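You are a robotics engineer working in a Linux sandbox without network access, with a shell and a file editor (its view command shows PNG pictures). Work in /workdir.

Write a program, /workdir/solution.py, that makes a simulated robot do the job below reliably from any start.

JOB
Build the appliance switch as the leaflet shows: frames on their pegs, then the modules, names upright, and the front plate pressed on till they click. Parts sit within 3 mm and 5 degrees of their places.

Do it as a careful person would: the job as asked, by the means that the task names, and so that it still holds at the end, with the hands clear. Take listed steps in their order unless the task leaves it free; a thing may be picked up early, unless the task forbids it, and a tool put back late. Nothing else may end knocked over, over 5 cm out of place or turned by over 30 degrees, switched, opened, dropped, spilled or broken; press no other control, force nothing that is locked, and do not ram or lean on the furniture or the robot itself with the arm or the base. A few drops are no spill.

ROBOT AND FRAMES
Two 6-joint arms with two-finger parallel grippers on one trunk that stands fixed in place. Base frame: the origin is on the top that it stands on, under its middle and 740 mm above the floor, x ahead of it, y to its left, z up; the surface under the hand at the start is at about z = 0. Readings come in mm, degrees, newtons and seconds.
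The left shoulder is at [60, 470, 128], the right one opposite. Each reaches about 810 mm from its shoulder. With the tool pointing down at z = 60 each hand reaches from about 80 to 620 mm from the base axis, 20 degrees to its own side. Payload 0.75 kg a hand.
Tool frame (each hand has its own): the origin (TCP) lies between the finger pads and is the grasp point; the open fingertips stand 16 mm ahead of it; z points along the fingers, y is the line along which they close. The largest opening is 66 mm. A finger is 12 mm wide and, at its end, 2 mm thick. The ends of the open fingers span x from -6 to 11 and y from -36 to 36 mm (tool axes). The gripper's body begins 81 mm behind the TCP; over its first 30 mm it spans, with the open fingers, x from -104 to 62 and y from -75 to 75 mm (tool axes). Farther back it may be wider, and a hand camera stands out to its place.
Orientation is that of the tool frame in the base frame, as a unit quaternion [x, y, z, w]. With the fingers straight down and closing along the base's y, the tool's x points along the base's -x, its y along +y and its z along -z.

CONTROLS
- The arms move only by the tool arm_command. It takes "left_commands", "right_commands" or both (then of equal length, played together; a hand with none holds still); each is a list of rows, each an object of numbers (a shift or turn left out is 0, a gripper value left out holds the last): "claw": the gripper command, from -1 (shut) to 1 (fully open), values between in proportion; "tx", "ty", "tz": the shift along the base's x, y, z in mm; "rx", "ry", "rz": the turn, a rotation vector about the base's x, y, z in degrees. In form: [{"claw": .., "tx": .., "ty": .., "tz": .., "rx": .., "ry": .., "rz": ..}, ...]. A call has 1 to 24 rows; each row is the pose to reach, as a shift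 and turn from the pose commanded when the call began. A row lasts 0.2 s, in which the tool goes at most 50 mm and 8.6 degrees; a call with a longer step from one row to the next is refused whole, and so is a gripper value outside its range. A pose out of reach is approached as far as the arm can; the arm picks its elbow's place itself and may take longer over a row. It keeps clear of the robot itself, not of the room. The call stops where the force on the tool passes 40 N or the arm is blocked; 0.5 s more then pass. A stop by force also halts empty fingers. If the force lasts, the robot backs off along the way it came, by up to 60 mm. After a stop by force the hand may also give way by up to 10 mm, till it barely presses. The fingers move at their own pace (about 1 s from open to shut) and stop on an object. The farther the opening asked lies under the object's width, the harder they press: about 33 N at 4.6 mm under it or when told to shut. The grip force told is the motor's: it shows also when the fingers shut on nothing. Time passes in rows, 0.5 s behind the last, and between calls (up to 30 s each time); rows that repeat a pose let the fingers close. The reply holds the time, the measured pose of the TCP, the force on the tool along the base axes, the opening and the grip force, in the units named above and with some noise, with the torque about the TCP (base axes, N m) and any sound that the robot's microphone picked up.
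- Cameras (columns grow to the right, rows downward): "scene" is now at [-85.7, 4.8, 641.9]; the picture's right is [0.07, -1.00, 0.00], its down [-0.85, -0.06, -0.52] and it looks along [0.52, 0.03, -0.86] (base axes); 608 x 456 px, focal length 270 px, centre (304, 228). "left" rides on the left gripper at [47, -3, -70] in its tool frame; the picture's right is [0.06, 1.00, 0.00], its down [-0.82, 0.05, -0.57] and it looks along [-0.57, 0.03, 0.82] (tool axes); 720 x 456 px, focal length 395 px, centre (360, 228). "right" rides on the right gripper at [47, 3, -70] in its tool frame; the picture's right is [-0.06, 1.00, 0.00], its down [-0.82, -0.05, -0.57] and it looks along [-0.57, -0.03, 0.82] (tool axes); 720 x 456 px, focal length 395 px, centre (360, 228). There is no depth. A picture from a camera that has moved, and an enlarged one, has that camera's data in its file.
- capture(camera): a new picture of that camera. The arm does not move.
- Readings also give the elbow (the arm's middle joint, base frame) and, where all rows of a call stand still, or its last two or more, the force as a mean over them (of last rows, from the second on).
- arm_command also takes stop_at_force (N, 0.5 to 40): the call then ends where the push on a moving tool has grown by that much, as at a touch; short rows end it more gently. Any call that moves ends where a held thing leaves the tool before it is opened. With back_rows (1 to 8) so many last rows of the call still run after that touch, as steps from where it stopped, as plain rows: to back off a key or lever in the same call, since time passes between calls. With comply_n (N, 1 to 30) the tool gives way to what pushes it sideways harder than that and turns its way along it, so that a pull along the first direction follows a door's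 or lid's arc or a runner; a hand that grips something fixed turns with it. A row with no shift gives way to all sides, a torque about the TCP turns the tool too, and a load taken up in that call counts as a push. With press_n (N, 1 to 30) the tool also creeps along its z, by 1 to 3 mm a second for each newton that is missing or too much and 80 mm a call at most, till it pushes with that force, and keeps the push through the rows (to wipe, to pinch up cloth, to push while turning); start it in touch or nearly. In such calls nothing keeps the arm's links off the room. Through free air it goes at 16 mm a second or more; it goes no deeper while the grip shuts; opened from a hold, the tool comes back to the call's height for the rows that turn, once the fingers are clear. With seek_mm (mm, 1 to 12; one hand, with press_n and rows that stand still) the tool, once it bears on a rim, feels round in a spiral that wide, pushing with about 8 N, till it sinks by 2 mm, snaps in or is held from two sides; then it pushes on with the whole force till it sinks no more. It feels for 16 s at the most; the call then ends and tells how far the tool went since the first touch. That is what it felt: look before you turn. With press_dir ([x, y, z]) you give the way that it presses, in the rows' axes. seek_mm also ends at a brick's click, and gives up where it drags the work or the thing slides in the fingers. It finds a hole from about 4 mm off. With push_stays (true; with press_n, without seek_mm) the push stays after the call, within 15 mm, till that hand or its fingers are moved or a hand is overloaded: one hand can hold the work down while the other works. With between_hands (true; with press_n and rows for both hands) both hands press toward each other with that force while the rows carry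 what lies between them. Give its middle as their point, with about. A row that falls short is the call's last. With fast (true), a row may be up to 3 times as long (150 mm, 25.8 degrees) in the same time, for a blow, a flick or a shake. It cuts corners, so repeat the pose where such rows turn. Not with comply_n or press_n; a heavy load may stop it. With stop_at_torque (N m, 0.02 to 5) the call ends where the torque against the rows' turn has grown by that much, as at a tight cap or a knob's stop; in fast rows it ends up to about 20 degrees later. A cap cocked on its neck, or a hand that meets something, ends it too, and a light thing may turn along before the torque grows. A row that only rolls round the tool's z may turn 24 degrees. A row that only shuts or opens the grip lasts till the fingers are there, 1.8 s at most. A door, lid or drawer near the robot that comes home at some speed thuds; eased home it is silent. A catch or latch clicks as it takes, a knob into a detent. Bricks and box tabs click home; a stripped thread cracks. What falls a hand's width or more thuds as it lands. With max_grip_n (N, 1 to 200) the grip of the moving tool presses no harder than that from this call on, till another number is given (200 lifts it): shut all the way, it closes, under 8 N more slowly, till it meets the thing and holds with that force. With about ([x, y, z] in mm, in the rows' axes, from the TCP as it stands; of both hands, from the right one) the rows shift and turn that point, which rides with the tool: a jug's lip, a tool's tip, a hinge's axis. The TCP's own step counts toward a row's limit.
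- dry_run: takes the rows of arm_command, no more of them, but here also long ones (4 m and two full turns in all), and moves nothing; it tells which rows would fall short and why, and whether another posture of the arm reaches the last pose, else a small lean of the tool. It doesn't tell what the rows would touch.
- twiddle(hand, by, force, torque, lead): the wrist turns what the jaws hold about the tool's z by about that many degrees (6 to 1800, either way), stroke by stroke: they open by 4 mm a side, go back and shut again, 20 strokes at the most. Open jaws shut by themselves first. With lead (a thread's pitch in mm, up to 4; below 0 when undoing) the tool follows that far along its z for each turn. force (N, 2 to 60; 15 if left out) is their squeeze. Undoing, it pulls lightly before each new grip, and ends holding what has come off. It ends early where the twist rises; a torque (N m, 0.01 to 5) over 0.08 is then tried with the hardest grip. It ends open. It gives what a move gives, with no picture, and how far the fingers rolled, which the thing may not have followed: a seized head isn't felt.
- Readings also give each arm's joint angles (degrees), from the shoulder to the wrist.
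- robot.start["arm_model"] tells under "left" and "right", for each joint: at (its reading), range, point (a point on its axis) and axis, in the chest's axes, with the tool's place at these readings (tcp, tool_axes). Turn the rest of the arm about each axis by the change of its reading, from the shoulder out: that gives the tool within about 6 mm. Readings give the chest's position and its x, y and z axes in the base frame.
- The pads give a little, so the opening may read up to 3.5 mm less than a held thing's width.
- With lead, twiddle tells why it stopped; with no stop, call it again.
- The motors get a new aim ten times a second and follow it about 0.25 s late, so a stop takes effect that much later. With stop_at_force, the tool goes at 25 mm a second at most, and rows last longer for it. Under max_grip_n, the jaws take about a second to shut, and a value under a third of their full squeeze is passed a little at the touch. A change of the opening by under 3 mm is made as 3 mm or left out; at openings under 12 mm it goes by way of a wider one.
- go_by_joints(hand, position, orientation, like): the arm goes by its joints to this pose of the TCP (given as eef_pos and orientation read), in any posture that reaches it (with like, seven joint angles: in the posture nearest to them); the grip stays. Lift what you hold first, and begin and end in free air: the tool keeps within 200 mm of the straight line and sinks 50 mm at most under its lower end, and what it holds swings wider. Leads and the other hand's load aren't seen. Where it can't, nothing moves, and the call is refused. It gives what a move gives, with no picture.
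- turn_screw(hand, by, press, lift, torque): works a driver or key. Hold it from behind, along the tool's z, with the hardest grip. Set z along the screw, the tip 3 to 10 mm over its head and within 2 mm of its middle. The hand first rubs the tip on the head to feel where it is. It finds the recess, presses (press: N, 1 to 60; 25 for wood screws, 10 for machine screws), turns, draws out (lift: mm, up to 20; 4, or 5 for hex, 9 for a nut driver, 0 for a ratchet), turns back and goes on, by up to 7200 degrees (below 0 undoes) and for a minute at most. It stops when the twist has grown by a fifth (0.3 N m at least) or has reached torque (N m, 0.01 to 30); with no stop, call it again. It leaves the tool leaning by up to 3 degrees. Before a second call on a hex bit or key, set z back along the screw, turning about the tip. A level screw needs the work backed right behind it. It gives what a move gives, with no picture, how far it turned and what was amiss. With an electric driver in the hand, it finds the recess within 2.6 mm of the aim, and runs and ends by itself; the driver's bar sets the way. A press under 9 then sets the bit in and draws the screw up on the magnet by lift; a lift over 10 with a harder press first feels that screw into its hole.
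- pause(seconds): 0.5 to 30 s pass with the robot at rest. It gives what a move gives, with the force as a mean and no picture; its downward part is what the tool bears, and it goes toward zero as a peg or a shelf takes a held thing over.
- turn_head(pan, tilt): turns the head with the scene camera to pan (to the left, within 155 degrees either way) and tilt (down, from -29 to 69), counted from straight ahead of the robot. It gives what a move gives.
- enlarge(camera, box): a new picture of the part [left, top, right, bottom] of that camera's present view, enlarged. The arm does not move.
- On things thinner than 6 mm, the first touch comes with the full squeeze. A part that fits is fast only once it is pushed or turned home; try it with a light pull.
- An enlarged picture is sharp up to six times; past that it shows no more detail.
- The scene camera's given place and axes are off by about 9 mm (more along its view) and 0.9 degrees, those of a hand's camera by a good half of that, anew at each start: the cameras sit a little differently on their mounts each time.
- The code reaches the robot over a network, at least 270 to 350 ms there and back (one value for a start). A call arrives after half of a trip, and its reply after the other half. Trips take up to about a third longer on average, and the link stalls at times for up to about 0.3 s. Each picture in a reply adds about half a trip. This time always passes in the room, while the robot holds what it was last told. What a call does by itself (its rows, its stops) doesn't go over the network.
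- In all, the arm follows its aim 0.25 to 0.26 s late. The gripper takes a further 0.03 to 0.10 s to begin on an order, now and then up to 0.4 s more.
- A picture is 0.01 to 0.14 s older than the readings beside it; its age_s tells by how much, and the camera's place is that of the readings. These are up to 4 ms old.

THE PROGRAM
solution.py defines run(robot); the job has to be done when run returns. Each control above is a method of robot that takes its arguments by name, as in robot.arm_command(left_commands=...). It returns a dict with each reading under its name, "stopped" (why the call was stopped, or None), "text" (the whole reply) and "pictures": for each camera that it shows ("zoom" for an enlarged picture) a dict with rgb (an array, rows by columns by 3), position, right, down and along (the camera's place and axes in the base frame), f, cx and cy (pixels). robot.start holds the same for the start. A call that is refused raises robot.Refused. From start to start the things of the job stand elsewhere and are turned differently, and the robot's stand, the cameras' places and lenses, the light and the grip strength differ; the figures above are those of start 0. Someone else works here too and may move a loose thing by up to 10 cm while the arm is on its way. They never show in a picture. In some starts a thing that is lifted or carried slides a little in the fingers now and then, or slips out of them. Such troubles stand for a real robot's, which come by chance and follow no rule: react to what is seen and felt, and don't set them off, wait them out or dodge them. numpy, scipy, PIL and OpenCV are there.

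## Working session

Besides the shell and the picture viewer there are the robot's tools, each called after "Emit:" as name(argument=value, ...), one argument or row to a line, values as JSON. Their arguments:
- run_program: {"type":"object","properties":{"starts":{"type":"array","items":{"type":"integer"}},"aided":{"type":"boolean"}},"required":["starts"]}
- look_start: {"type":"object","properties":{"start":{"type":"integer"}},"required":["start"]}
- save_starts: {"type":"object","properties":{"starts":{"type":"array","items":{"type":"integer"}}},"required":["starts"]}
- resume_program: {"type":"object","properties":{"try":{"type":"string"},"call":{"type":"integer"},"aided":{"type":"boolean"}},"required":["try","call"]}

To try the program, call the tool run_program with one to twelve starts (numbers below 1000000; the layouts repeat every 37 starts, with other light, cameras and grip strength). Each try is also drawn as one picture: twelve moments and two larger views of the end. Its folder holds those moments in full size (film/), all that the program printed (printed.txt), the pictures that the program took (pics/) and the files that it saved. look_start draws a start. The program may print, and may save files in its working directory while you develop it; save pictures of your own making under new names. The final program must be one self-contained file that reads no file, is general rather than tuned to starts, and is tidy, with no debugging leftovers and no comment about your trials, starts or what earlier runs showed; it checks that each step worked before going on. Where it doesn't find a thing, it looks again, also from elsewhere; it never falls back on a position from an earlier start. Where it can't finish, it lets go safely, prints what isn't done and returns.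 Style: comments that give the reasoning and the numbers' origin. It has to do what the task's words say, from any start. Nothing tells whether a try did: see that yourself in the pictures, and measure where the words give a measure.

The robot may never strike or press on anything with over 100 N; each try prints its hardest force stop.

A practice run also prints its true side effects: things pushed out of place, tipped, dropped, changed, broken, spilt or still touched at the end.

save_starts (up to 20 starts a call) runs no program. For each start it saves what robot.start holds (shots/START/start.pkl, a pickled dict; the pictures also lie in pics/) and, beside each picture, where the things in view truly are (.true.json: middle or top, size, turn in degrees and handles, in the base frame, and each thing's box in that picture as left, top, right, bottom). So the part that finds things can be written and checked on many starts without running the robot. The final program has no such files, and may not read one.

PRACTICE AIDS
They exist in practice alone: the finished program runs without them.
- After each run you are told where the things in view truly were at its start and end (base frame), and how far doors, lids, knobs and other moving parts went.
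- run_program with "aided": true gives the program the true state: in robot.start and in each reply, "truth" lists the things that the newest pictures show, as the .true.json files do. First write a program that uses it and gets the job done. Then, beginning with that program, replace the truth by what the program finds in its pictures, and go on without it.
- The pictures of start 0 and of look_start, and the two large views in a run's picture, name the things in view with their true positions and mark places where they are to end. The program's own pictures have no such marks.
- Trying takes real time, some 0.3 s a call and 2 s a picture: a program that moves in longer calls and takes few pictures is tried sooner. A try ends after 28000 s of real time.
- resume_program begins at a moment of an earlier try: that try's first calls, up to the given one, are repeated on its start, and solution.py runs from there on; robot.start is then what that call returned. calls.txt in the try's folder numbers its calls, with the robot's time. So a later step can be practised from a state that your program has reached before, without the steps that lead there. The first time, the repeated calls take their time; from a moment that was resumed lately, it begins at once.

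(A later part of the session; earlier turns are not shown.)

View /workdir/w/a.png

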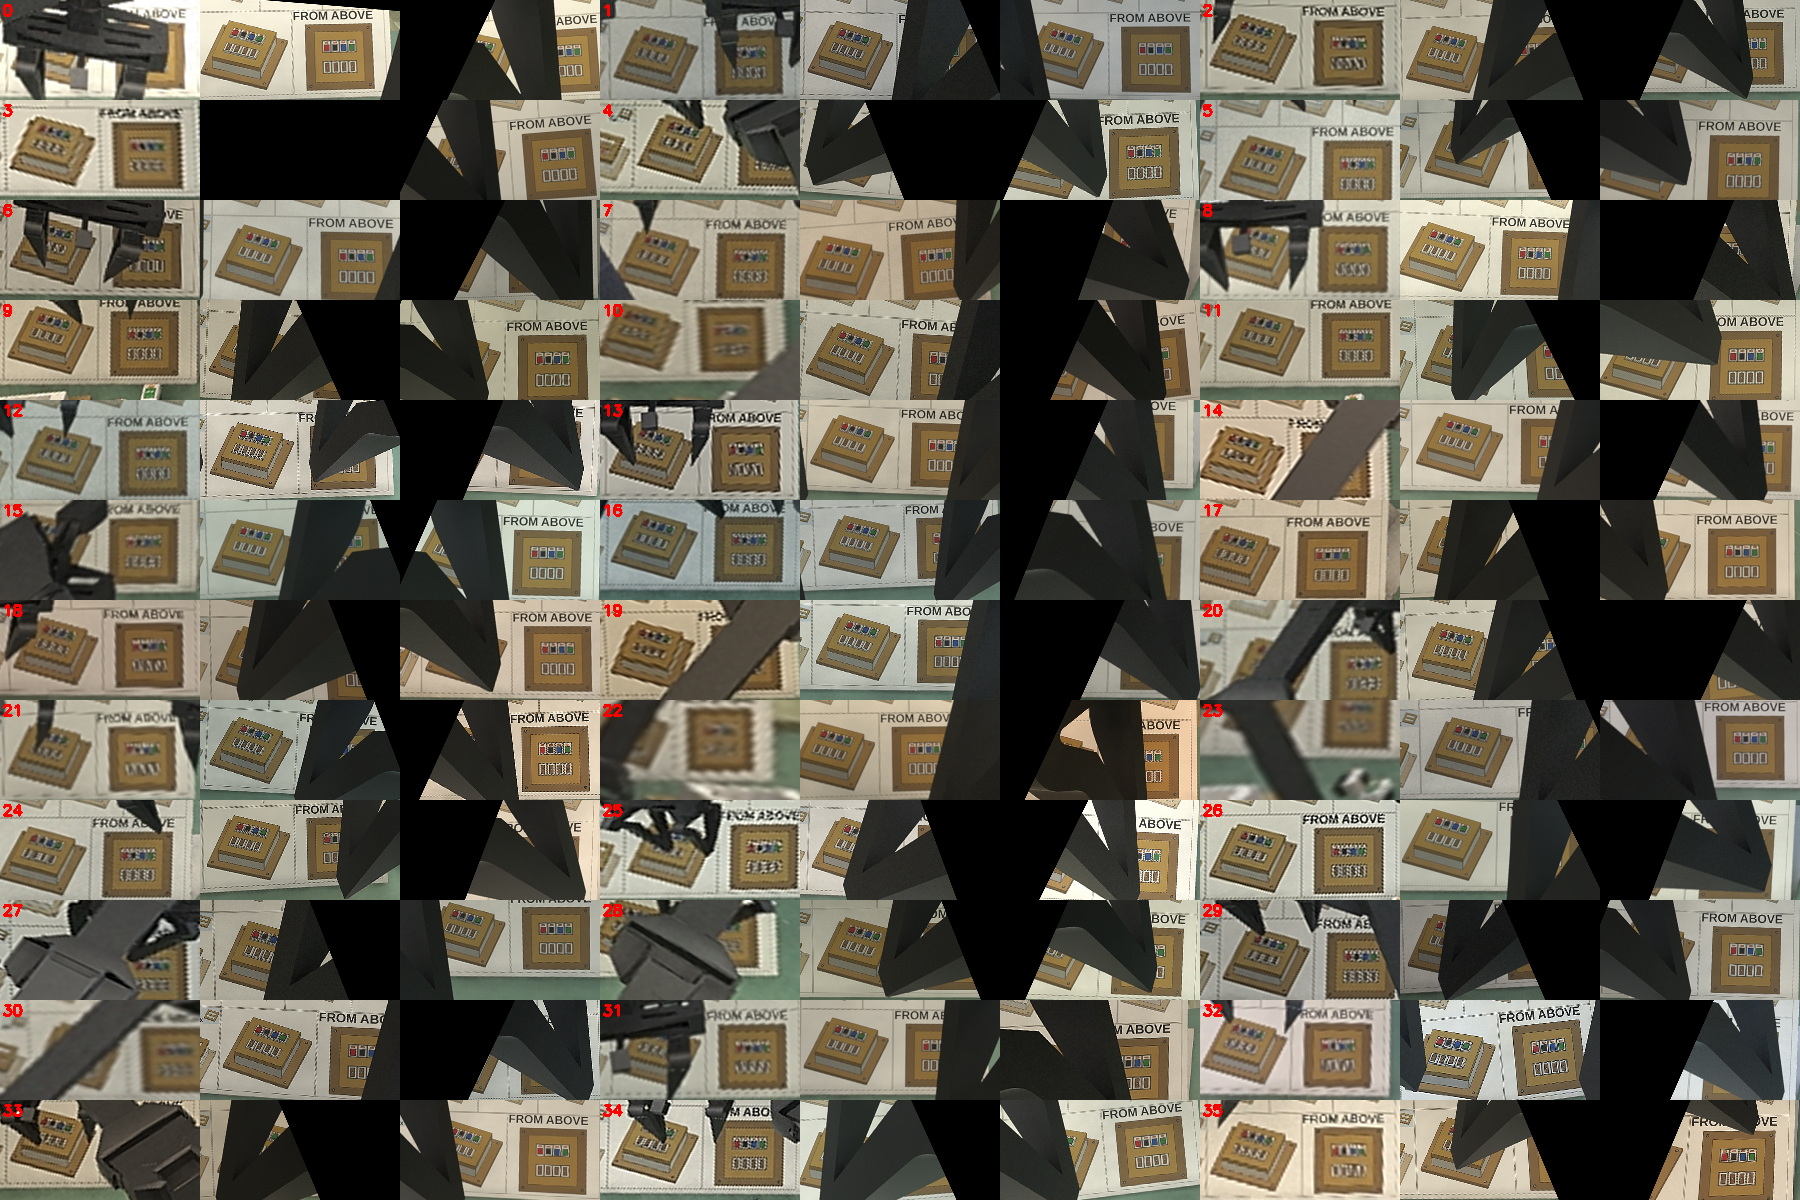

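```bash
cd /workdir; cat > w/explib.py <<'EOF'
import numpy as np, pickle
from scipy.spatial.transform import Rotation as Rot
np.set_printoptions(precision=2,suppress=True,linewidth=200)
DOWN=np.diag([-1.,1,-1])
def ori(yaw,tilt=0):
    # tilt>0 swings the camera's view toward straight down
    return Rot.from_euler('z',yaw,degrees=True).as_matrix()@DOWN@Rot.from_euler('y',tilt,degrees=True).as_matrix()
def rows(d, rv=(0,0,0), n=None, claw=None):
    d=np.array(d,float); rv=np.array(rv,float)
    n=n or int(max(np.ceil(np.linalg.norm(d)/35),np.ceil(np.linalg.norm(rv)/8),1))
    out=[]
    for i in range(1,n+1):
        r=dict(zip(("tx","ty","tz","rx","ry","rz"),map(float,np.r_[d,rv]*i/n)))
        if claw is not None: r["claw"]=claw
        out.append(r)
    return out
class X:
    def __init__(s,robot): s.robot=robot; s.r=robot.start; s.log=[]; s.model=robot.start.get('arm_model')
    def pose(s,h): return np.array(s.r[h+'_eef_pos']),Rot.from_quat(s.r[h+'_orientation']).as_matrix()
    def cmd(s,h,rw,**k):
        s.r=s.robot.arm_command(**{h+'_commands':rw},**k)
        if s.r['stopped']: print('STOP',s.r['stopped'])
        return s.r
    def go(s,h,p,R,it=2,claw=None):
        for i in range(it):
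            p0,R0=s.pose(h)
            s.cmd(h,rows(np.array(p)-p0,Rot.from_matrix(R@R0.T).as_rotvec(degrees=True),claw=claw))
    def view(s,h,target,dist,yaw,tilt,up=12,it=1):
        R=ori(yaw,tilt); a=np.radians(35-up)
        p=np.array(target)-R@(np.array([47,0,-70])+dist*np.array([-np.sin(a),0,np.cos(a)]))
        s.go(h,p,R,it)
    def pic(s,cam,tag,box=None):
        r=s.robot.capture(camera=cam) if box is None else s.robot.enlarge(camera=cam,box=box)
        p=list(r['pictures'].values())[0]
        s.log.append(dict(tag=tag,cam=cam,pic=p,truth=r.get('truth'),r={k:v for k,v in s.r.items() if k not in('pictures','arm_model')}))
        return p
    def save(s): pickle.dump(dict(log=s.log,model=s.model),open('log.pkl','wb'))
EOF
cat w/explib.py > solution.py; cat >> solution.py <<'EOF'
def run(robot):
    x=X(robot)
    B=[305,45,40]
    x.view('left',[331,490,10],260,0,25); x.pic('left','plate')
    x.view('left',[331,490,10],220,60,-10); x.pic('left','plate')
    x.view('left',[331,490,10],220,0,-20); x.pic('left','plate')
    x.view('left',[429,266,5],200,0,25); x.pic('left','frame')
    x.view('left',[429,266,5],200,0,-20); x.pic('left','frame')
    x.view('left',[429,266,5],200,-70,-10); x.pic('left','frame')
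    x.go('left',[280,400,250],ori(0))
    for yaw,tilt,d in ((0,25,260),(0,0,240),(45,10,240),(90,25,260),(90,0,220),(90,-15,240),(130,10,260)):
        x.view('right',B,d,yaw,tilt); x.pic('right','box')
    for tgt,yaw,tilt in (([400,-241,30],90,25),([400,-241,30],0,25),([400,-241,20],0,-15),([400,-241,20],90,-15),([323,-117,15],90,25),([323,-117,15],0,25),([323,-117,15],0,-15),([213,-248,25],0,25),([213,-248,25],90,-15),([331,-318,15],90,0),([331,-318,15],0,0)):
        x.view('right',tgt,200,yaw,tilt); x.pic('right','mod',box=[220,50,500,228])
    x.go('right',[300,-200,250],ori(0))
    for c in (1,0.5,0,-0.5,-1):
        x.cmd('right',rows([0,0,0],claw=c)); x.pic('right','fing'); print(c,x.r['right_opening'])
    x.pic('scene','s')
    x.go('right',[305,45,150],ori(90),3)
    p0,R0=x.pose('right')
    for ax in range(3):
        c=0
        for st in [1]*8+[-1]*16+[1]*8:
            d=np.zeros(3); d[ax]=st; c+=st
            x.cmd('right',rows(d)); p,R=x.pose('right')
            print(ax,c,p-p0,Rot.from_matrix(R@R0.T).as_rotvec(degrees=True),x.r['right_wrist_force'])
    print(robot.capture(camera='right').keys())
    x.save()
EOF
```

```text
(no output)
```

Emit:
run_program(
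  starts=[1],
  aided=true,
)

```text
start 1: the program ran to its end; ended at 190 s after 163 calls; force stops 0; side effects: none; picture: runs/005_start1/film.png
truly, at the start (base frame, mm): grid frame middle [136.0, 190.0, 4.0], turned -91.0 degrees; grid frame middle [429.0, 266.0, 4.0], turned -82.0 degrees; red switch module middle [400.0, -241.0, 20.0], turned -88.0 degrees; fuse module middle [114.0, -25.0, 12.0], turned 117.0 degrees; black switch module middle [323.0, -117.0, 12.0], turned -78.0 degrees; fuse module middle [166.0, -121.0, 18.0], turned -110.0 degrees; blue switch module middle [331.0, -318.0, 12.0], turned -36.0 degrees; fuse module middle [213.0, -248.0, 18.0], turned -83.0 degrees; green switch module middle [409.0, -100.0, 20.0], turned -103.0 degrees; fuse module middle [175.0, -335.0, 12.0], turned -151.0 degrees; brass front plate middle [331.0, 490.0, 8.0], turned -83.0 degrees; grid switch leaflet middle [551.0, -31.0, 133.0], turned -92.0 degrees
truly, at the end (base frame, mm): grid frame middle [136.0, 190.0, 4.0], turned -91.0 degrees; grid frame middle [429.0, 266.0, 4.0], turned -82.0 degrees; red switch module middle [400.0, -241.0, 20.0], turned -88.0 degrees; fuse module middle [114.0, -25.0, 12.0], turned 117.0 degrees; black switch module middle [323.0, -117.0, 12.0], turned -78.0 degrees; fuse module middle [166.0, -121.0, 18.0], turned -110.0 degrees; blue switch module middle [331.0, -318.0, 12.0], turned -36.0 degrees; fuse module middle [213.0, -248.0, 18.0], turned -83.0 degrees; green switch module middle [409.0, -100.0, 20.0], turned -103.0 degrees; fuse module middle [175.0, -335.0, 12.0], turned -151.0 degrees; brass front plate middle [331.0, 490.0, 8.0], turned -83.0 degrees; grid switch leaflet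 middle [554.0, -34.0, 133.0], turned -91.0 degrees
-7 [ -7.5  -7.3 -11.7] [-0.72  0.26  0.57] [8.3, 17.2, 3.9]
1 -6 [ -7.5  -7.7 -11.5] [-0.8   0.18  0.57] [-1.2, -0.3, -3.2]
1 -5 [-7.4 -7.7 -9.2] [-0.72  0.26  0.57] [-1.9, -6.1, -4.3]
1 -4 [-7.2 -7.  -4. ] [-0.24 -0.07  0.57] [-5.0, -10.3, -4.7]
1 -3 [-6.7 -6.5 -1.6] [ 0.   -0.16  0.65] [-6.4, -13.1, -4.9]
1 -2 [-6.  -4.8  0.1] [ 0.16 -0.16  0.65] [-6.4, -14.3, -5.0]
1 -1 [-5.7 -4.2  0.7] [ 0.16 -0.16  0.65] [-5.0, -11.2, -2.3]
1 0 [-5.3 -3.3  0.1] [ 0.16 -0.16  0.65] [-7.3, -15.5, -3.7]
2 1 [-5.5 -3.6  0.8] [ 0.08 -0.24  0.65] [-7.1, -13.9, -4.0]
2 2 [-4.8 -2.8  2.3] [ 0.16 -0.16  0.65] [-7.0, -14.8, -3.2]
2 3 [-4.8 -2.8  2.3] [ 0.16 -0.16  0.65] [-4.6, -9.6, -2.0]
2 4 [-5.1 -3.1  3.3] [ 0.08 -0.24  0.65] [-6.1, -13.3, -3.3]
2 5 [-5.3 -3.2  4.4] [ 0.08 -0.24  0.65] [-6.1, -12.0, -3.3]
2 6 [-4.9 -2.7  6.4] [ 0.16 -0.32  0.65] [-5.7, -13.1, -3.3]
2 7 [-5.  -2.6  7.6] [ 0.16 -0.32  0.65] [-6.7, -13.0, -2.9]
2 8 [-5.  -2.7  9. ] [ 0.16 -0.32  0.65] [-4.5, -12.5, -3.6]
2 7 [-4.6 -1.9  3.3] [-0.08 -0.24  0.65] [3.4, 6.2, 1.9]
2 6 [-4.3 -1.6  2.4] [-0.08 -0.24  0.65] [4.3, 7.3, 2.4]
2 5 [-4.5 -2.2 -3.1] [-0.48  0.01  0.65] [5.3, 12.7, 3.7]
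2 4 [-4.4 -2.1 -3.1] [-0.48  0.01  0.65] [5.6, 11.2, 3.3]
2 3 [-4.2 -1.5 -4.1] [-0.32  0.01  0.65] [6.2, 13.0, 2.3]
2 2 [-4.9 -1.8 -9.8] [-0.8   0.18  0.57] [7.6, 17.3, 2.6]
2 1 [-4.8 -1.7 -9.5] [-0.72  0.1   0.57] [7.4, 15.8, 2.6]
2 0 [ -4.7  -1.5 -10. ] [-0.56  0.1   0.57] [7.8, 15.4, 2.3]
2 -1 [-4.7 -1.4 -9.9] [-0.56  0.1   0.57] [7.1, 14.0, 1.7]
2 -2 [ -4.4  -1.4 -13.1] [-0.8   0.18  0.57] [8.1, 17.3, 3.0]
2 -3 [ -4.3  -1.6 -15.1] [-0.8   0.18  0.57] [9.2, 17.4, 2.8]
2 -4 [ -4.6  -1.6 -15.9] [-0.8   0.18  0.57] [9.2, 18.3, 2.6]
2 -5 [ -4.5  -1.6 -16.6] [-0.72  0.26  0.57] [9.2, 17.7, 2.8]
2 -6 [ -4.6  -1.2 -17.3] [-0.72  0.26  0.57] [9.2, 18.0, 2.7]
2 -7 [ -4.6  -1.6 -18.4] [-0.8   0.18  0.57] [8.9, 17.9, 2.5]
2 -8 [ -4.5  -1.9 -20.2] [-0.8   0.18  0.57] [8.0, 18.4, 3.2]
2 -7 [ -4.6  -2.  -20.1] [-0.8   0.18  0.57] [8.5, 17.4, 2.0]
2 -6 [ -4.7  -2.2 -19.8] [-0.8   0.18  0.57] [6.5, 12.6, 0.4]
2 -5 [ -4.9  -2.2 -19.7] [-0.8   0.18  0.57] [5.6, 12.0, 1.3]
2 -4 [ -5.1  -2.8 -15.6] [-0.8   0.18  0.57] [-2.2, -3.8, -3.2]
2 -3 [ -5.2  -2.7 -13.5] [-0.72  0.1   0.57] [-2.7, -5.1, -3.4]
2 -2 [ -5.2  -2.6 -10.7] [-0.56  0.1   0.65] [-4.5, -6.8, -4.2]
2 -1 [-5.2 -2.8 -7.7] [-0.4  -0.07  0.65] [-4.1, -9.0, -4.1]
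2 0 [-5.1 -2.7 -4.6] [-0.24 -0.07  0.65] [-4.8, -10.3, -3.0]
dict_keys(['stopped', 'text', 'taken', 'truth', 'pictures'])
```

```bash
cd /workdir; cat runs/005_start1/printed.txt | head -62; ls runs/005_start1; cat > w/show.py <<'EOF'
import sys,pickle,cv2,numpy as np
L=pickle.load(open(sys.argv[1],'rb'))['log']
idx=eval(sys.argv[2]); nc=int(sys.argv[3]) if len(sys.argv)>3 else 3
ims=[]
for i in idx:
    im=cv2.resize(L[i]['pic']['rgb'][...,::-1].copy(),(660,418),interpolation=cv2.INTER_AREA); cv2.putText(im,f"{i} {L[i]['tag']}",(4,18),0,0.6,(0,0,255),2); ims.append(im)
while len(ims)%nc: ims.append(ims[0]*0)
cv2.imwrite(sys.argv[4] if len(sys.argv)>4 else 'w/a.png',np.vstack([np.hstack(ims[i:i+nc]) for i in range(0,len(ims),nc)]))
EOF
f=$(find runs/005_start1 -name log.pkl); python3 w/show.py $f 'range(0,9)' 3 w/a.png;  python3 w/show.py $f 'range(13,22)' 3 w/b.png
```

```text
1 66.0
0.5 49.9
0 32.9
-0.5 17.1
-1 0.0
0 1 [0.3 0.9 0.8] [ 0.33 -0.01  0.16] [-0.6, -3.0, 1.0]
0 2 [1.  0.8 0.4] [ 0.24 -0.25  0.16] [-0.1, 1.6, 1.5]
0 3 [0.9 0.9 0.1] [ 0.24 -0.25  0.16] [0.5, 1.0, 0.5]
0 4 [ 1.2  1.2 -3. ] [ 0.08 -0.08  0.16] [1.0, 1.3, -1.0]
0 5 [ 1.2  1.2 -3.1] [ 0.08 -0.08  0.16] [0.7, 1.5, 0.2]
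0 6 [ 1.2  1.3 -3.2] [ 0.08 -0.08  0.32] [0.6, 2.3, 0.5]
0 7 [ 1.1  1.1 -6.2] [-0.16  0.01  0.49] [0.6, 3.7, -0.6]
0 8 [  1.3   1.3 -13.1] [-0.88  0.27  0.49] [3.2, 7.3, -2.5]
0 7 [  0.9   0.6 -10.7] [-0.8   0.35  0.49] [-1.1, -0.3, -2.6]
0 6 [  1.    0.7 -10.2] [-0.8   0.35  0.49] [-1.4, -0.7, -3.2]
0 5 [ 1.1  0.4 -5.9] [-0.4   0.09  0.49] [-2.0, -2.2, -1.2]
0 4 [ 1.   0.2 -3.1] [-0.24 -0.07  0.49] [-0.8, -2.8, -0.7]
0 3 [ 1.1  0.7 -3.1] [-0.08 -0.08  0.49] [1.5, 3.0, 0.6]
0 2 [ 1.3  0.7 -6. ] [-0.32  0.01  0.49] [1.2, 3.5, -1.0]
0 1 [  0.5   0.  -11.7] [-0.8   0.35  0.49] [6.6, 11.0, 0.2]
0 0 [ -1.2   0.5 -11.8] [-0.8   0.18  0.49] [7.1, 13.0, 0.2]
0 -1 [ -1.6   0.  -11.1] [-0.72  0.26  0.49] [6.5, 12.9, 0.5]
0 -2 [ -2.5  -0.1 -11.1] [-0.8   0.18  0.49] [8.1, 14.1, 1.7]
0 -3 [ -3.1   0.1 -10.5] [-0.72  0.26  0.49] [3.7, 5.6, -1.1]
0 -4 [ -4.6  -0.5 -11.2] [-0.8   0.18  0.49] [8.3, 15.2, 2.4]
0 -5 [ -5.   -0.3 -11.8] [-0.72  0.26  0.49] [8.3, 15.8, 2.1]
0 -6 [ -6.1  -0.2 -11.4] [-0.72  0.26  0.49] [4.5, 8.0, -0.2]
0 -7 [ -7.6   0.4 -11.5] [-0.8   0.18  0.49] [9.2, 16.7, 2.1]
0 -8 [ -7.9   0.  -11. ] [-0.72  0.26  0.49] [8.6, 16.8, 3.0]
0 -7 [ -8.4   0.2 -10.9] [-0.72  0.26  0.49] [8.4, 16.6, 2.4]
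0 -6 [ -8.5   0.3 -10.7] [-0.72  0.26  0.49] [1.9, 4.9, -1.5]
0 -5 [-8.7 -0.2 -8.3] [-0.64  0.18  0.65] [-2.6, -5.3, -3.6]
0 -4 [-8.5  0.3 -7.5] [-0.56  0.1   0.65] [-2.6, -6.7, -3.7]
0 -3 [-8.2  0.9 -2.3] [-0.08 -0.08  0.65] [-5.0, -8.7, -2.4]
0 -2 [-8.2  1.2  1.2] [ 0.16 -0.16  0.65] [-6.8, -12.7, -3.3]
0 -1 [-7.7  1.7  0.5] [ 0.16 -0.16  0.65] [-3.0, -7.7, -0.8]
0 0 [-7.5  2.3  0.1] [ 0.16 -0.16  0.65] [-6.5, -12.1, -3.2]
1 1 [-7.4  2.3  0.2] [ 0.16 -0.16  0.65] [-5.9, -11.8, -2.7]
1 2 [-6.8  2.8  0.8] [ 0.16 -0.16  0.65] [-3.9, -9.6, -1.5]
1 3 [-6.1  3.5  0.9] [ 0.16 -0.32  0.65] [-3.6, -6.2, 0.1]
1 4 [-5.9  4.3 -0.2] [ 0.24 -0.41  0.65] [-0.1, 1.2, 1.8]
1 5 [-6.   3.9  0.3] [ 0.16 -0.32  0.65] [-2.4, -5.5, 0.0]
1 6 [-6.   4.1  0.7] [ 0.24 -0.41  0.65] [-3.3, -5.1, 0.7]
1 7 [-6.   4.1  0.7] [ 0.24 -0.41  0.65] [-2.6, -4.4, 0.3]
1 8 [-5.8  4.3 -1. ] [ 0.24 -0.41  0.65] [-0.1, 1.9, 0.3]
1 7 [-5.5  4.6  0. ] [ 0.32 -0.33  0.65] [-1.5, -3.8, -0.4]
1 6 [-5.7  4.1 -0.2] [ 0.16 -0.32  0.65] [-2.7, -4.0, 0.9]
1 5 [ -6.    4.  -12.3] [-0.8   0.18  0.57] [3.4, 8.3, -1.9]
1 4 [ -6.4   3.  -12.5] [-0.8   0.18  0.57] [4.1, 8.5, -0.1]
1 3 [ -6.9   2.  -12.4] [-0.8   0.18  0.57] [7.2, 16.3, 1.1]
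1 2 [ -6.9   1.4 -12.6] [-0.8   0.18  0.57] [7.5, 17.6, 2.1]
1 1 [ -7.    1.1 -12.7] [-0.8   0.18  0.57] [7.4, 17.7, 3.1]
1 0 [ -7.2   0.2 -12.6] [-0.8   0.18  0.66] [7.1, 17.5, 2.2]
1 -1 [ -7.6  -1.  -12.2] [-0.8   0.18  0.57] [8.9, 17.4, 3.4]
1 -2 [ -7.9  -1.8 -12. ] [-0.8   0.18  0.66] [7.5, 18.7, 2.4]
1 -3 [ -8.   -2.4 -12.7] [-0.8   0.18  0.66] [7.3, 17.6, 2.8]
1 -4 [ -8.   -3.3 -12.2] [-0.72  0.26  0.57] [8.6, 18.2, 3.4]
1 -5 [ -8.2  -4.3 -11.7] [-0.72  0.26  0.57] [8.5, 18.4, 2.9]
1 -6 [ -7.3  -5.3 -11.8] [-0.8   0.18  0.57] [8.2, 18.5, 3.5]
1 -7 [ -7.6  -6.4 -11.8] [-0.8   0.18  0.57] [7.6, 18.7, 3.3]
1 -8 [ -7.6  -7.2 -11.9] [-0.72  0.26  0.57] [7.0, 19.5, 2.9]
1 -7 [ -7.5  -7.3 -11.7] [-0.72  0.26  0.57] [8.3, 17.2, 3.9]
calls.txt
film
film.png
log.pkl
pics
printed.txt
solution.py
```

View /workdir/w/a.png

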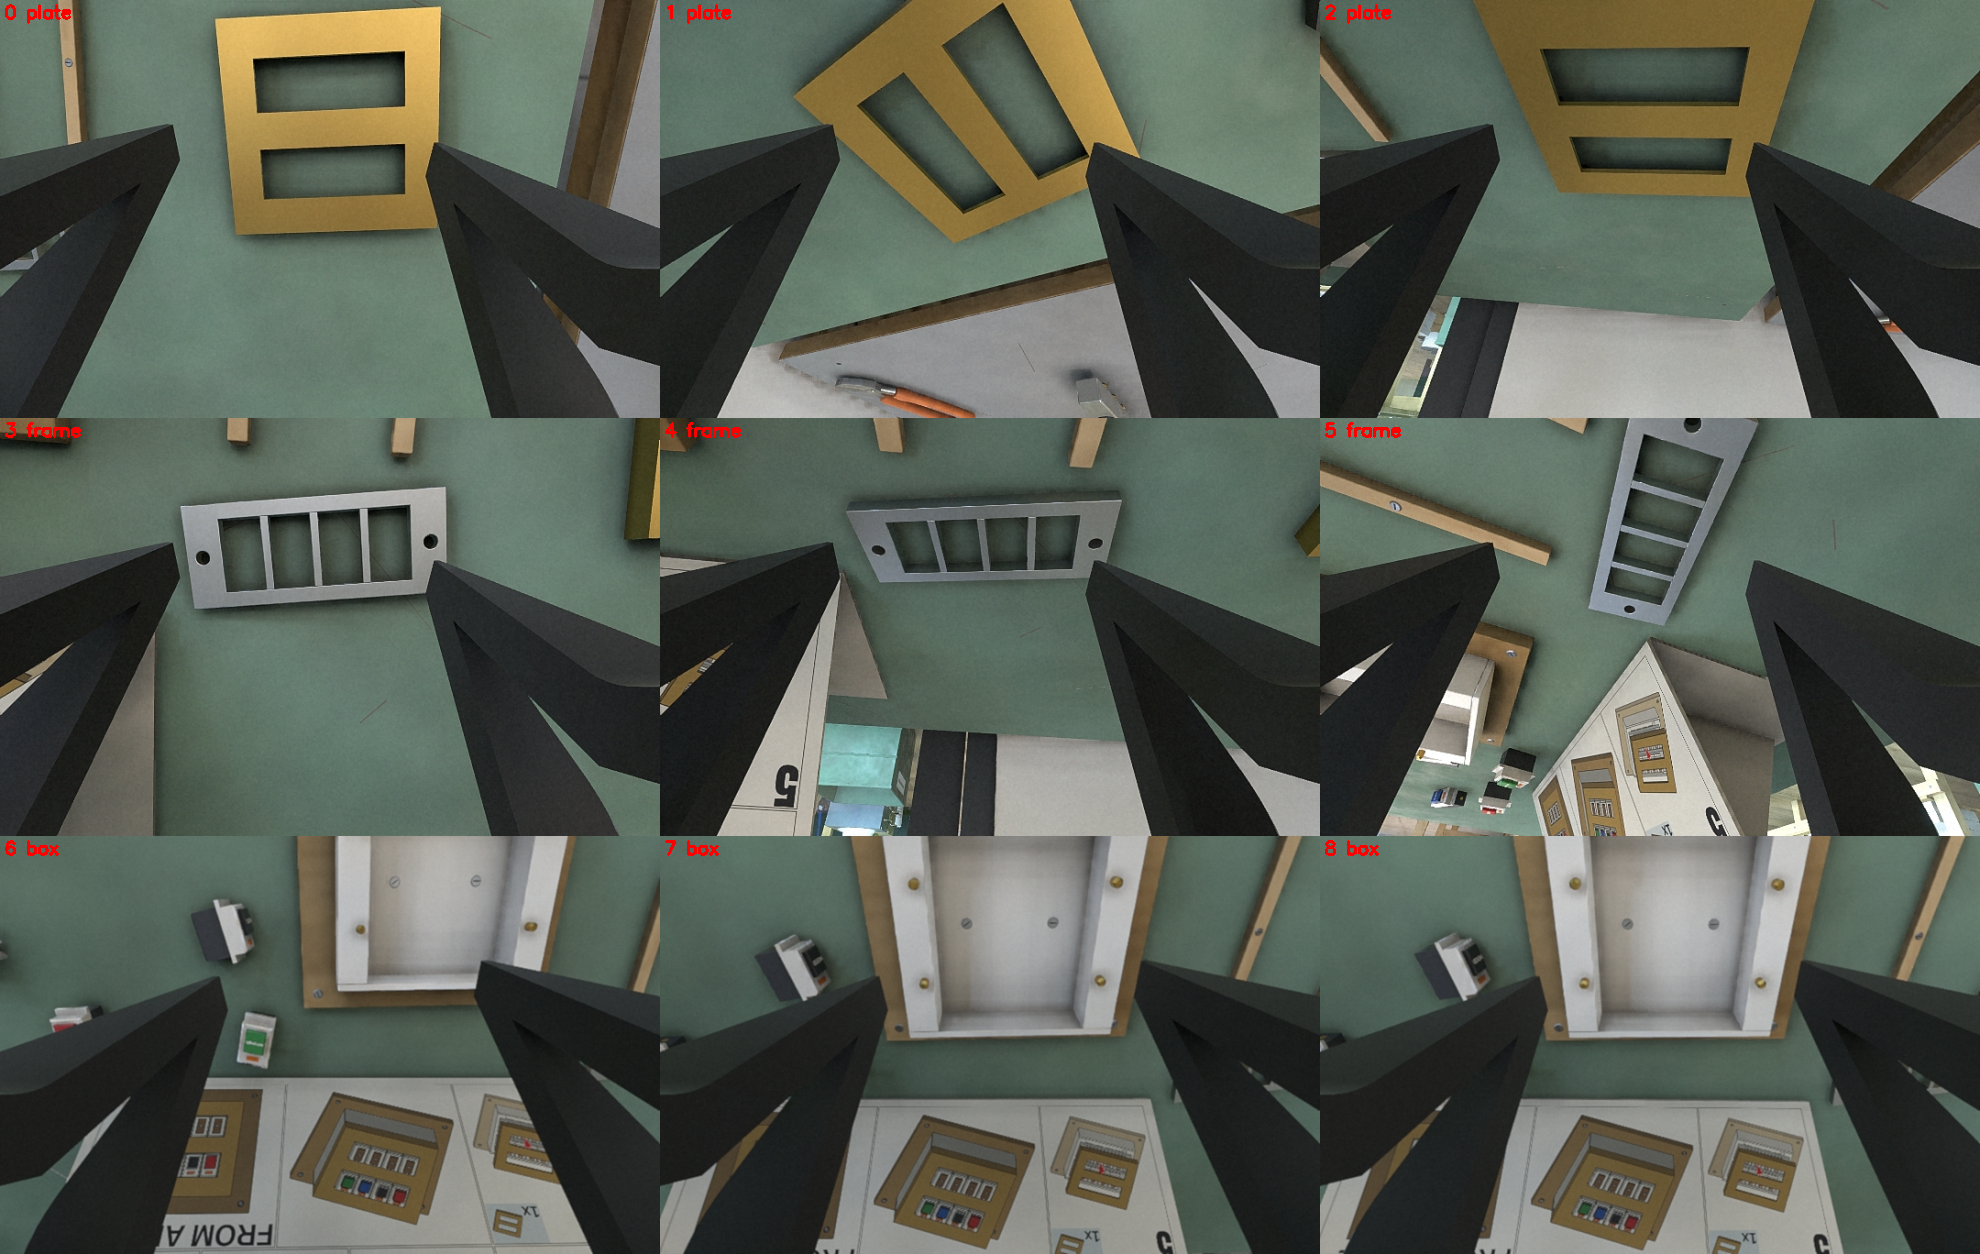

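View /workdir/w/b.png

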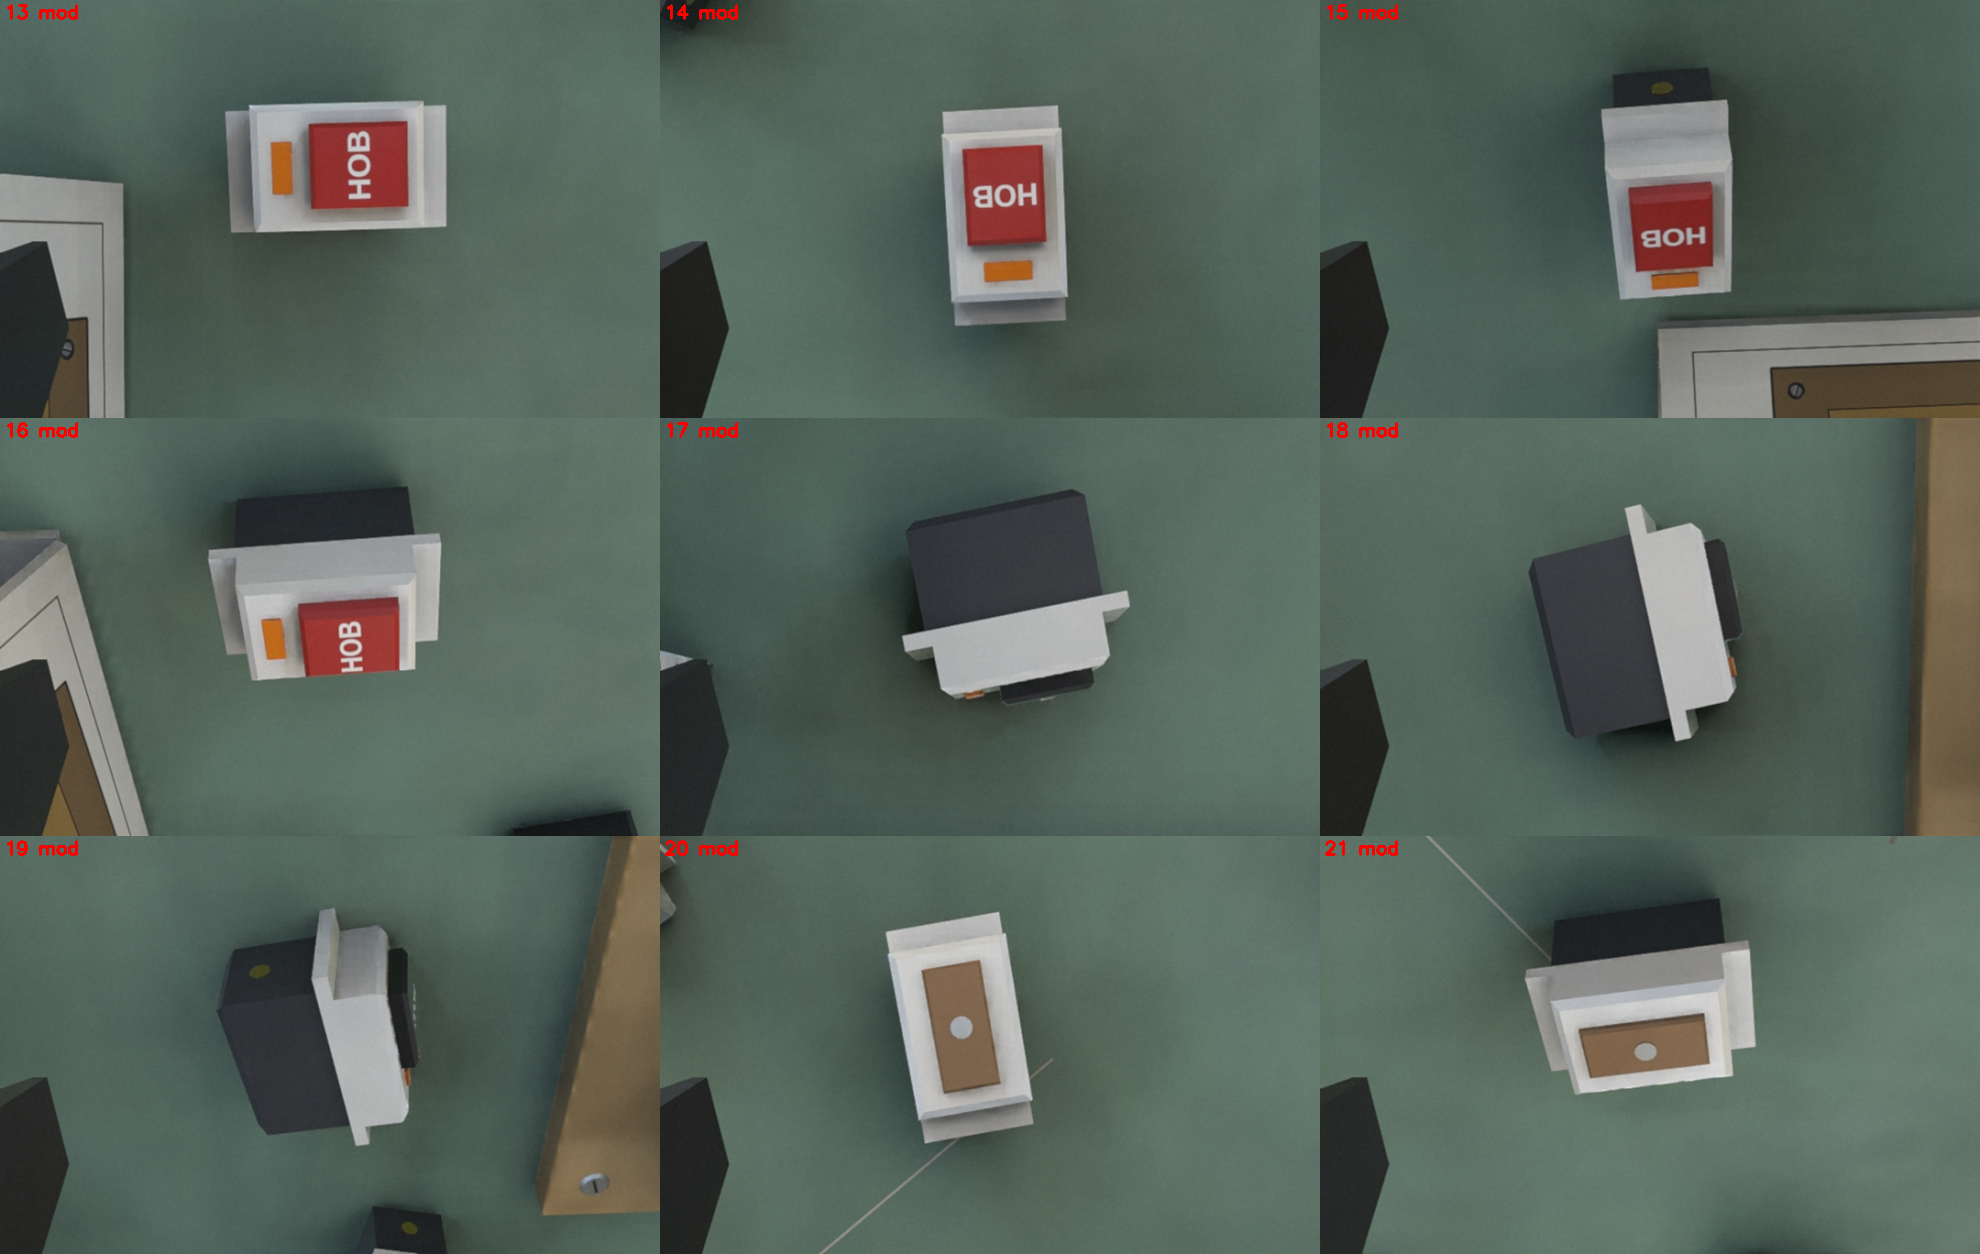

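```bash
cd /workdir; python3 w/show.py runs/005_start1/log.pkl '[9,10,11,22,23,25,26,28,29]' 3 w/a.png; cat > w/fk0.py <<'EOF'
import pickle,numpy as np
from scipy.spatial.transform import Rotation as Rot
np.set_printoptions(precision=2,suppress=True,linewidth=200)
D=pickle.load(open('runs/005_start1/log.pkl','rb'))
def fk(m,q):
    R=np.eye(3);t=np.zeros(3)
    for a,p,q0,qq in zip(m['axis'],m['point'],m['at'],q):
        Ri=Rot.from_rotvec(np.array(a)*np.radians(qq-q0)).as_matrix(); p=np.array(p)
        t=R@(p-Ri@p)+t; R=R@Ri
    return R@m['tcp']+t+[0,0,128],R@np.array(m['tool_axes']).T
for i,e in enumerate(D['log']):
    h=e['cam']
    if h=='scene': continue
    r=e['r']; p,R=fk(D['model'][h],r[h+'_joint angles'])
    Rr=Rot.from_quat(r[h+'_orientation']).as_matrix(); c=e['pic']
    print(i,r[h+'_joint angles'],r[h+'_eef_pos'],p-r[h+'_eef_pos'],Rot.from_matrix(R@Rr.T).as_rotvec(degrees=True),Rr.T@(c['position']-r[h+'_eef_pos']),r['text'].split('\n')[0][:150] if not r['text'].startswith('t:') else '',r['text'].split('head pan')[1][18:300])
for h in ('left','right'):
    m=D['model'][h]; P=np.array(m['point']+[m['tcp']]); print(np.linalg.norm(np.diff(P,axis=0),axis=1))
    print(fk(m,[0]*7)); print(fk(m,[0,0,0,90,0,0,0]));print(fk(m,[0,0,0,90,0,90,0]))
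EOF
python3 w/fk0.py
```

```text
0 [-3.5, 4.0, 0.0, 96.2, -0.5, 105.1, -3.1] [349.8, 489.1, 189.1] [-0.21  0.35  0.33] [ 0.   -0.05  0.12] [ 47.87  -2.08 -70.37]  ]
1 [15.3, -20.3, 0.0, 129.4, -10.8, 69.2, 78.6] [302.9, 440.1, 135.4] [-0.01 -0.22 -0.05] [-0.02 -0.02  0.04] [ 47.28  -2.11 -70.54]  ]
2 [-9.3, -44.8, 0.0, 148.6, 4.6, 56.8, -11.1] [248.6, 487.4, 123.8] [-0.23 -0.08 -0.4 ] [-0.06  0.16 -0.01] [ 47.59  -2.22 -71.19]  ]
3 [23.1, 34.0, 0.0, 65.5, 9.6, 104.1, 23.7] [446.2, 270.6, 113.2] [-0.12 -0.35  0.37] [ 0.01 -0.   -0.1 ] [ 47.25  -2.88 -71.25]  ]
4 [41.3, -1.7, 0.0, 119.2, -17.1, 49.5, 50.7] [364.0, 263.2, 102.5] [-0.46 -0.33 -0.03] [-0.11  0.02 -0.01] [ 47.49  -1.49 -70.92]  ]
5 [19.3, 4.4, 0.0, 107.9, 10.8, 63.0, -55.4] [405.6, 313.5, 112.8] [-0.28  0.27 -0.22] [0.04 0.05 0.06] [ 47.91  -2.94 -71.03]  ]
6 [53.7, 48.8, 0.0, 14.3, 12.6, 124.4, 60.2] [329.7, -41.8, 222.3] [ 0.1  -0.16 -0.18] [-0.12  0.13 -0.07] [ 46.5    2.4  -69.55]  ]
7 [65.4, 50.1, 0.0, 15.9, 3.3, 115.7, 66.4] [273.5, 22.3, 198.0] [ 0.4  -0.24 -0.52] [-0.09 -0.06 -0.11] [ 46.5    2.47 -69.05]  ]
8 [65.4, 50.5, 0.0, 15.1, 3.4, 116.2, 65.8] [273.6, 21.7, 197.3] [-0.03  0.29  0.24] [ 0.1  -0.07 -0.02] [ 46.83   2.54 -69.15]  ]
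9 [65.4, 51.3, 0.0, 13.5, 3.4, 117.2, 64.9] [273.5, 21.4, 197.1] [-0.04  0.14  0.48] [ 0.05  0.   -0.11] [ 46.68   2.5  -68.76]  ]
10 [62.7, 43.8, 0.0, 35.0, 1.4, 103.6, -27.4] [302.2, 8.6, 161.5] [-0.36  0.42  0.65] [0.17 0.04 0.03] [ 48.07   2.02 -68.95]  ]
11 [56.8, 18.3, 0.0, 76.1, 8.4, 73.0, -34.6] [307.0, -41.7, 178.6] [-0.11  0.06 -0.31] [-0.01  0.01 -0.04] [ 48.64   2.76 -68.46]  ]
12 [62.1, 49.4, 0.0, 14.5, -1.9, 115.2, -55.9] [317.4, 3.6, 209.9] [0.09 0.01 0.57] [ 0.08 -0.08  0.07] [ 48.14   2.65 -69.46]  ]
13 [44.9, 25.4, 0.0, 74.2, -18.0, 98.5, -46.6] [399.0, -218.3, 143.0] [0.07 0.04 0.14] [-0.02  0.06  0.13] [ 47.5    2.02 -68.87]  ]
14 [28.2, 31.0, 0.0, 64.2, 10.1, 108.3, 29.2] [418.9, -240.0, 147.0] [-0.06  0.18  0.07] [0.03 0.04 0.01] [ 46.43   2.5  -69.26]  ]
15 [44.3, -3.2, 0.0, 115.0, -12.1, 57.9, 50.1] [341.2, -244.8, 126.8] [ 0.12 -0.22 -0.35] [-0.01  0.11 -0.09] [ 46.88   1.13 -68.63]  ]
16 [18.7, 4.4, 0.0, 106.6, 17.1, 66.9, -77.5] [395.7, -299.3, 123.2] [-0.01  0.03 -0.16] [ 0.1  -0.02 -0.06] [ 48.25   2.2  -69.07]  ]
17 [59.9, 36.5, 0.0, 57.8, -13.3, 107.2, -32.9] [324.8, -100.2, 130.2] [ 0.18 -0.14  0.35] [ 0.01 -0.01 -0.01] [ 46.92   1.53 -69.66]  ]
18 [44.7, 35.5, 0.0, 60.8, 16.0, 103.7, 45.8] [345.0, -113.2, 124.3] [-0.31  0.21  0.24] [-0.03  0.01  0.04] [ 46.55   2.41 -69.25]  ]
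19 [66.6, 7.8, 0.0, 102.0, -14.9, 64.6, 71.9] [262.9, -118.5, 122.4] [-0.    0.5   0.09] [-0.    0.04  0.07] [ 46.46   1.9  -68.68]  ]
20 [40.6, -0.5, 0.0, 109.5, 16.0, 89.3, 38.8] [237.1, -245.7, 148.1] [0.01 0.05 0.41] [-0.01 -0.08  0.02] [ 46.81   2.31 -69.42]  ]
21 [35.8, -28.9, 0.0, 137.9, 13.8, 64.4, -60.0] [209.4, -308.7, 128.6] [ 0.2  -0.35 -0.35] [-0.04  0.04 -0.07] [ 48.4    2.47 -69.26]  ]
22 [23.8, -9.1, 0.0, 120.0, 0.6, 69.1, -66.6] [325.9, -350.3, 127.1] [ 0.13 -0.18 -0.2 ] [-0.08  0.05  0.07] [ 47.91   0.86 -69.74]  ]
23 [31.9, -9.0, 0.0, 119.8, -0.7, 70.8, 32.0] [305.1, -320.1, 127.6] [-0.36 -0.25 -0.15] [-0.02  0.03 -0.13] [ 46.8    2.42 -69.04]  ]
24 [48.7, 0.7, 0.0, 84.7, 0.0, 94.4, 48.9] [299.4, -197.3, 251.3] [0.19 0.03 0.32] [ 0.05 -0.07 -0.01] [ 46.57   2.25 -69.09]  ]
25 [48.7, 0.7, 0.0, 84.7, 0.1, 94.4, 48.8] [299.4, -197.2, 251.2] [-0.07  0.16  0.42] [0.11 0.   0.1 ] [ 46.57   2.15 -69.19]  ]
26 [48.7, 0.7, 0.0, 84.7, 0.1, 94.4, 48.8] [299.5, -197.2, 251.3] [-0.17  0.16  0.32] [ 0.11  0.   -0.02] [ 46.57   2.24 -69.09]  ]
27 [48.7, 0.8, 0.0, 84.7, 0.1, 94.4, 48.7] [299.6, -197.2, 251.2] [-0.13  0.32 -0.22] [0.04 0.07 0.08] [ 46.67   2.24 -69.09]  ]
28 [48.7, 0.8, 0.0, 84.7, 0.1, 94.4, 48.7] [299.6, -197.2, 251.2] [-0.13  0.32 -0.22] [0.04 0.07 0.08] [ 46.57   2.14 -68.99]  ]
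[ 48.     0.   305.85 200.01  99.99 104.72  95.02]
(array([119.46, 470.08, 927.74]), array([[ 1.,  0., -0.],
       [-0.,  1.,  0.],
       [ 0., -0.,  1.]]))
(array([619.26, 470.07, 428.05]), array([[ 0.,  0.,  1.],
       [-0.,  1.,  0.],
       [-1., -0.,  0.]]))
(array([419.55, 470.05, 228.28]), array([[-1., -0.,  0.],
       [-0.,  1., -0.],
       [-0., -0., -1.]]))
[ 48.     0.   305.85 199.97 100.08 104.72  95.02]
(array([ 119.38, -469.95,  927.8 ]), array([[ 1., -0., -0.],
       [ 0.,  1.,  0.],
       [ 0., -0.,  1.]]))
(array([ 619.3 , -469.94,  428.12]), array([[ 0., -0.,  1.],
       [ 0.,  1.,  0.],
       [-1.,  0.,  0.]]))
(array([ 419.62, -469.96,  228.3 ]), array([[-1.,  0.,  0.],
       [ 0.,  1., -0.],
       [-0., -0., -1.]]))
```

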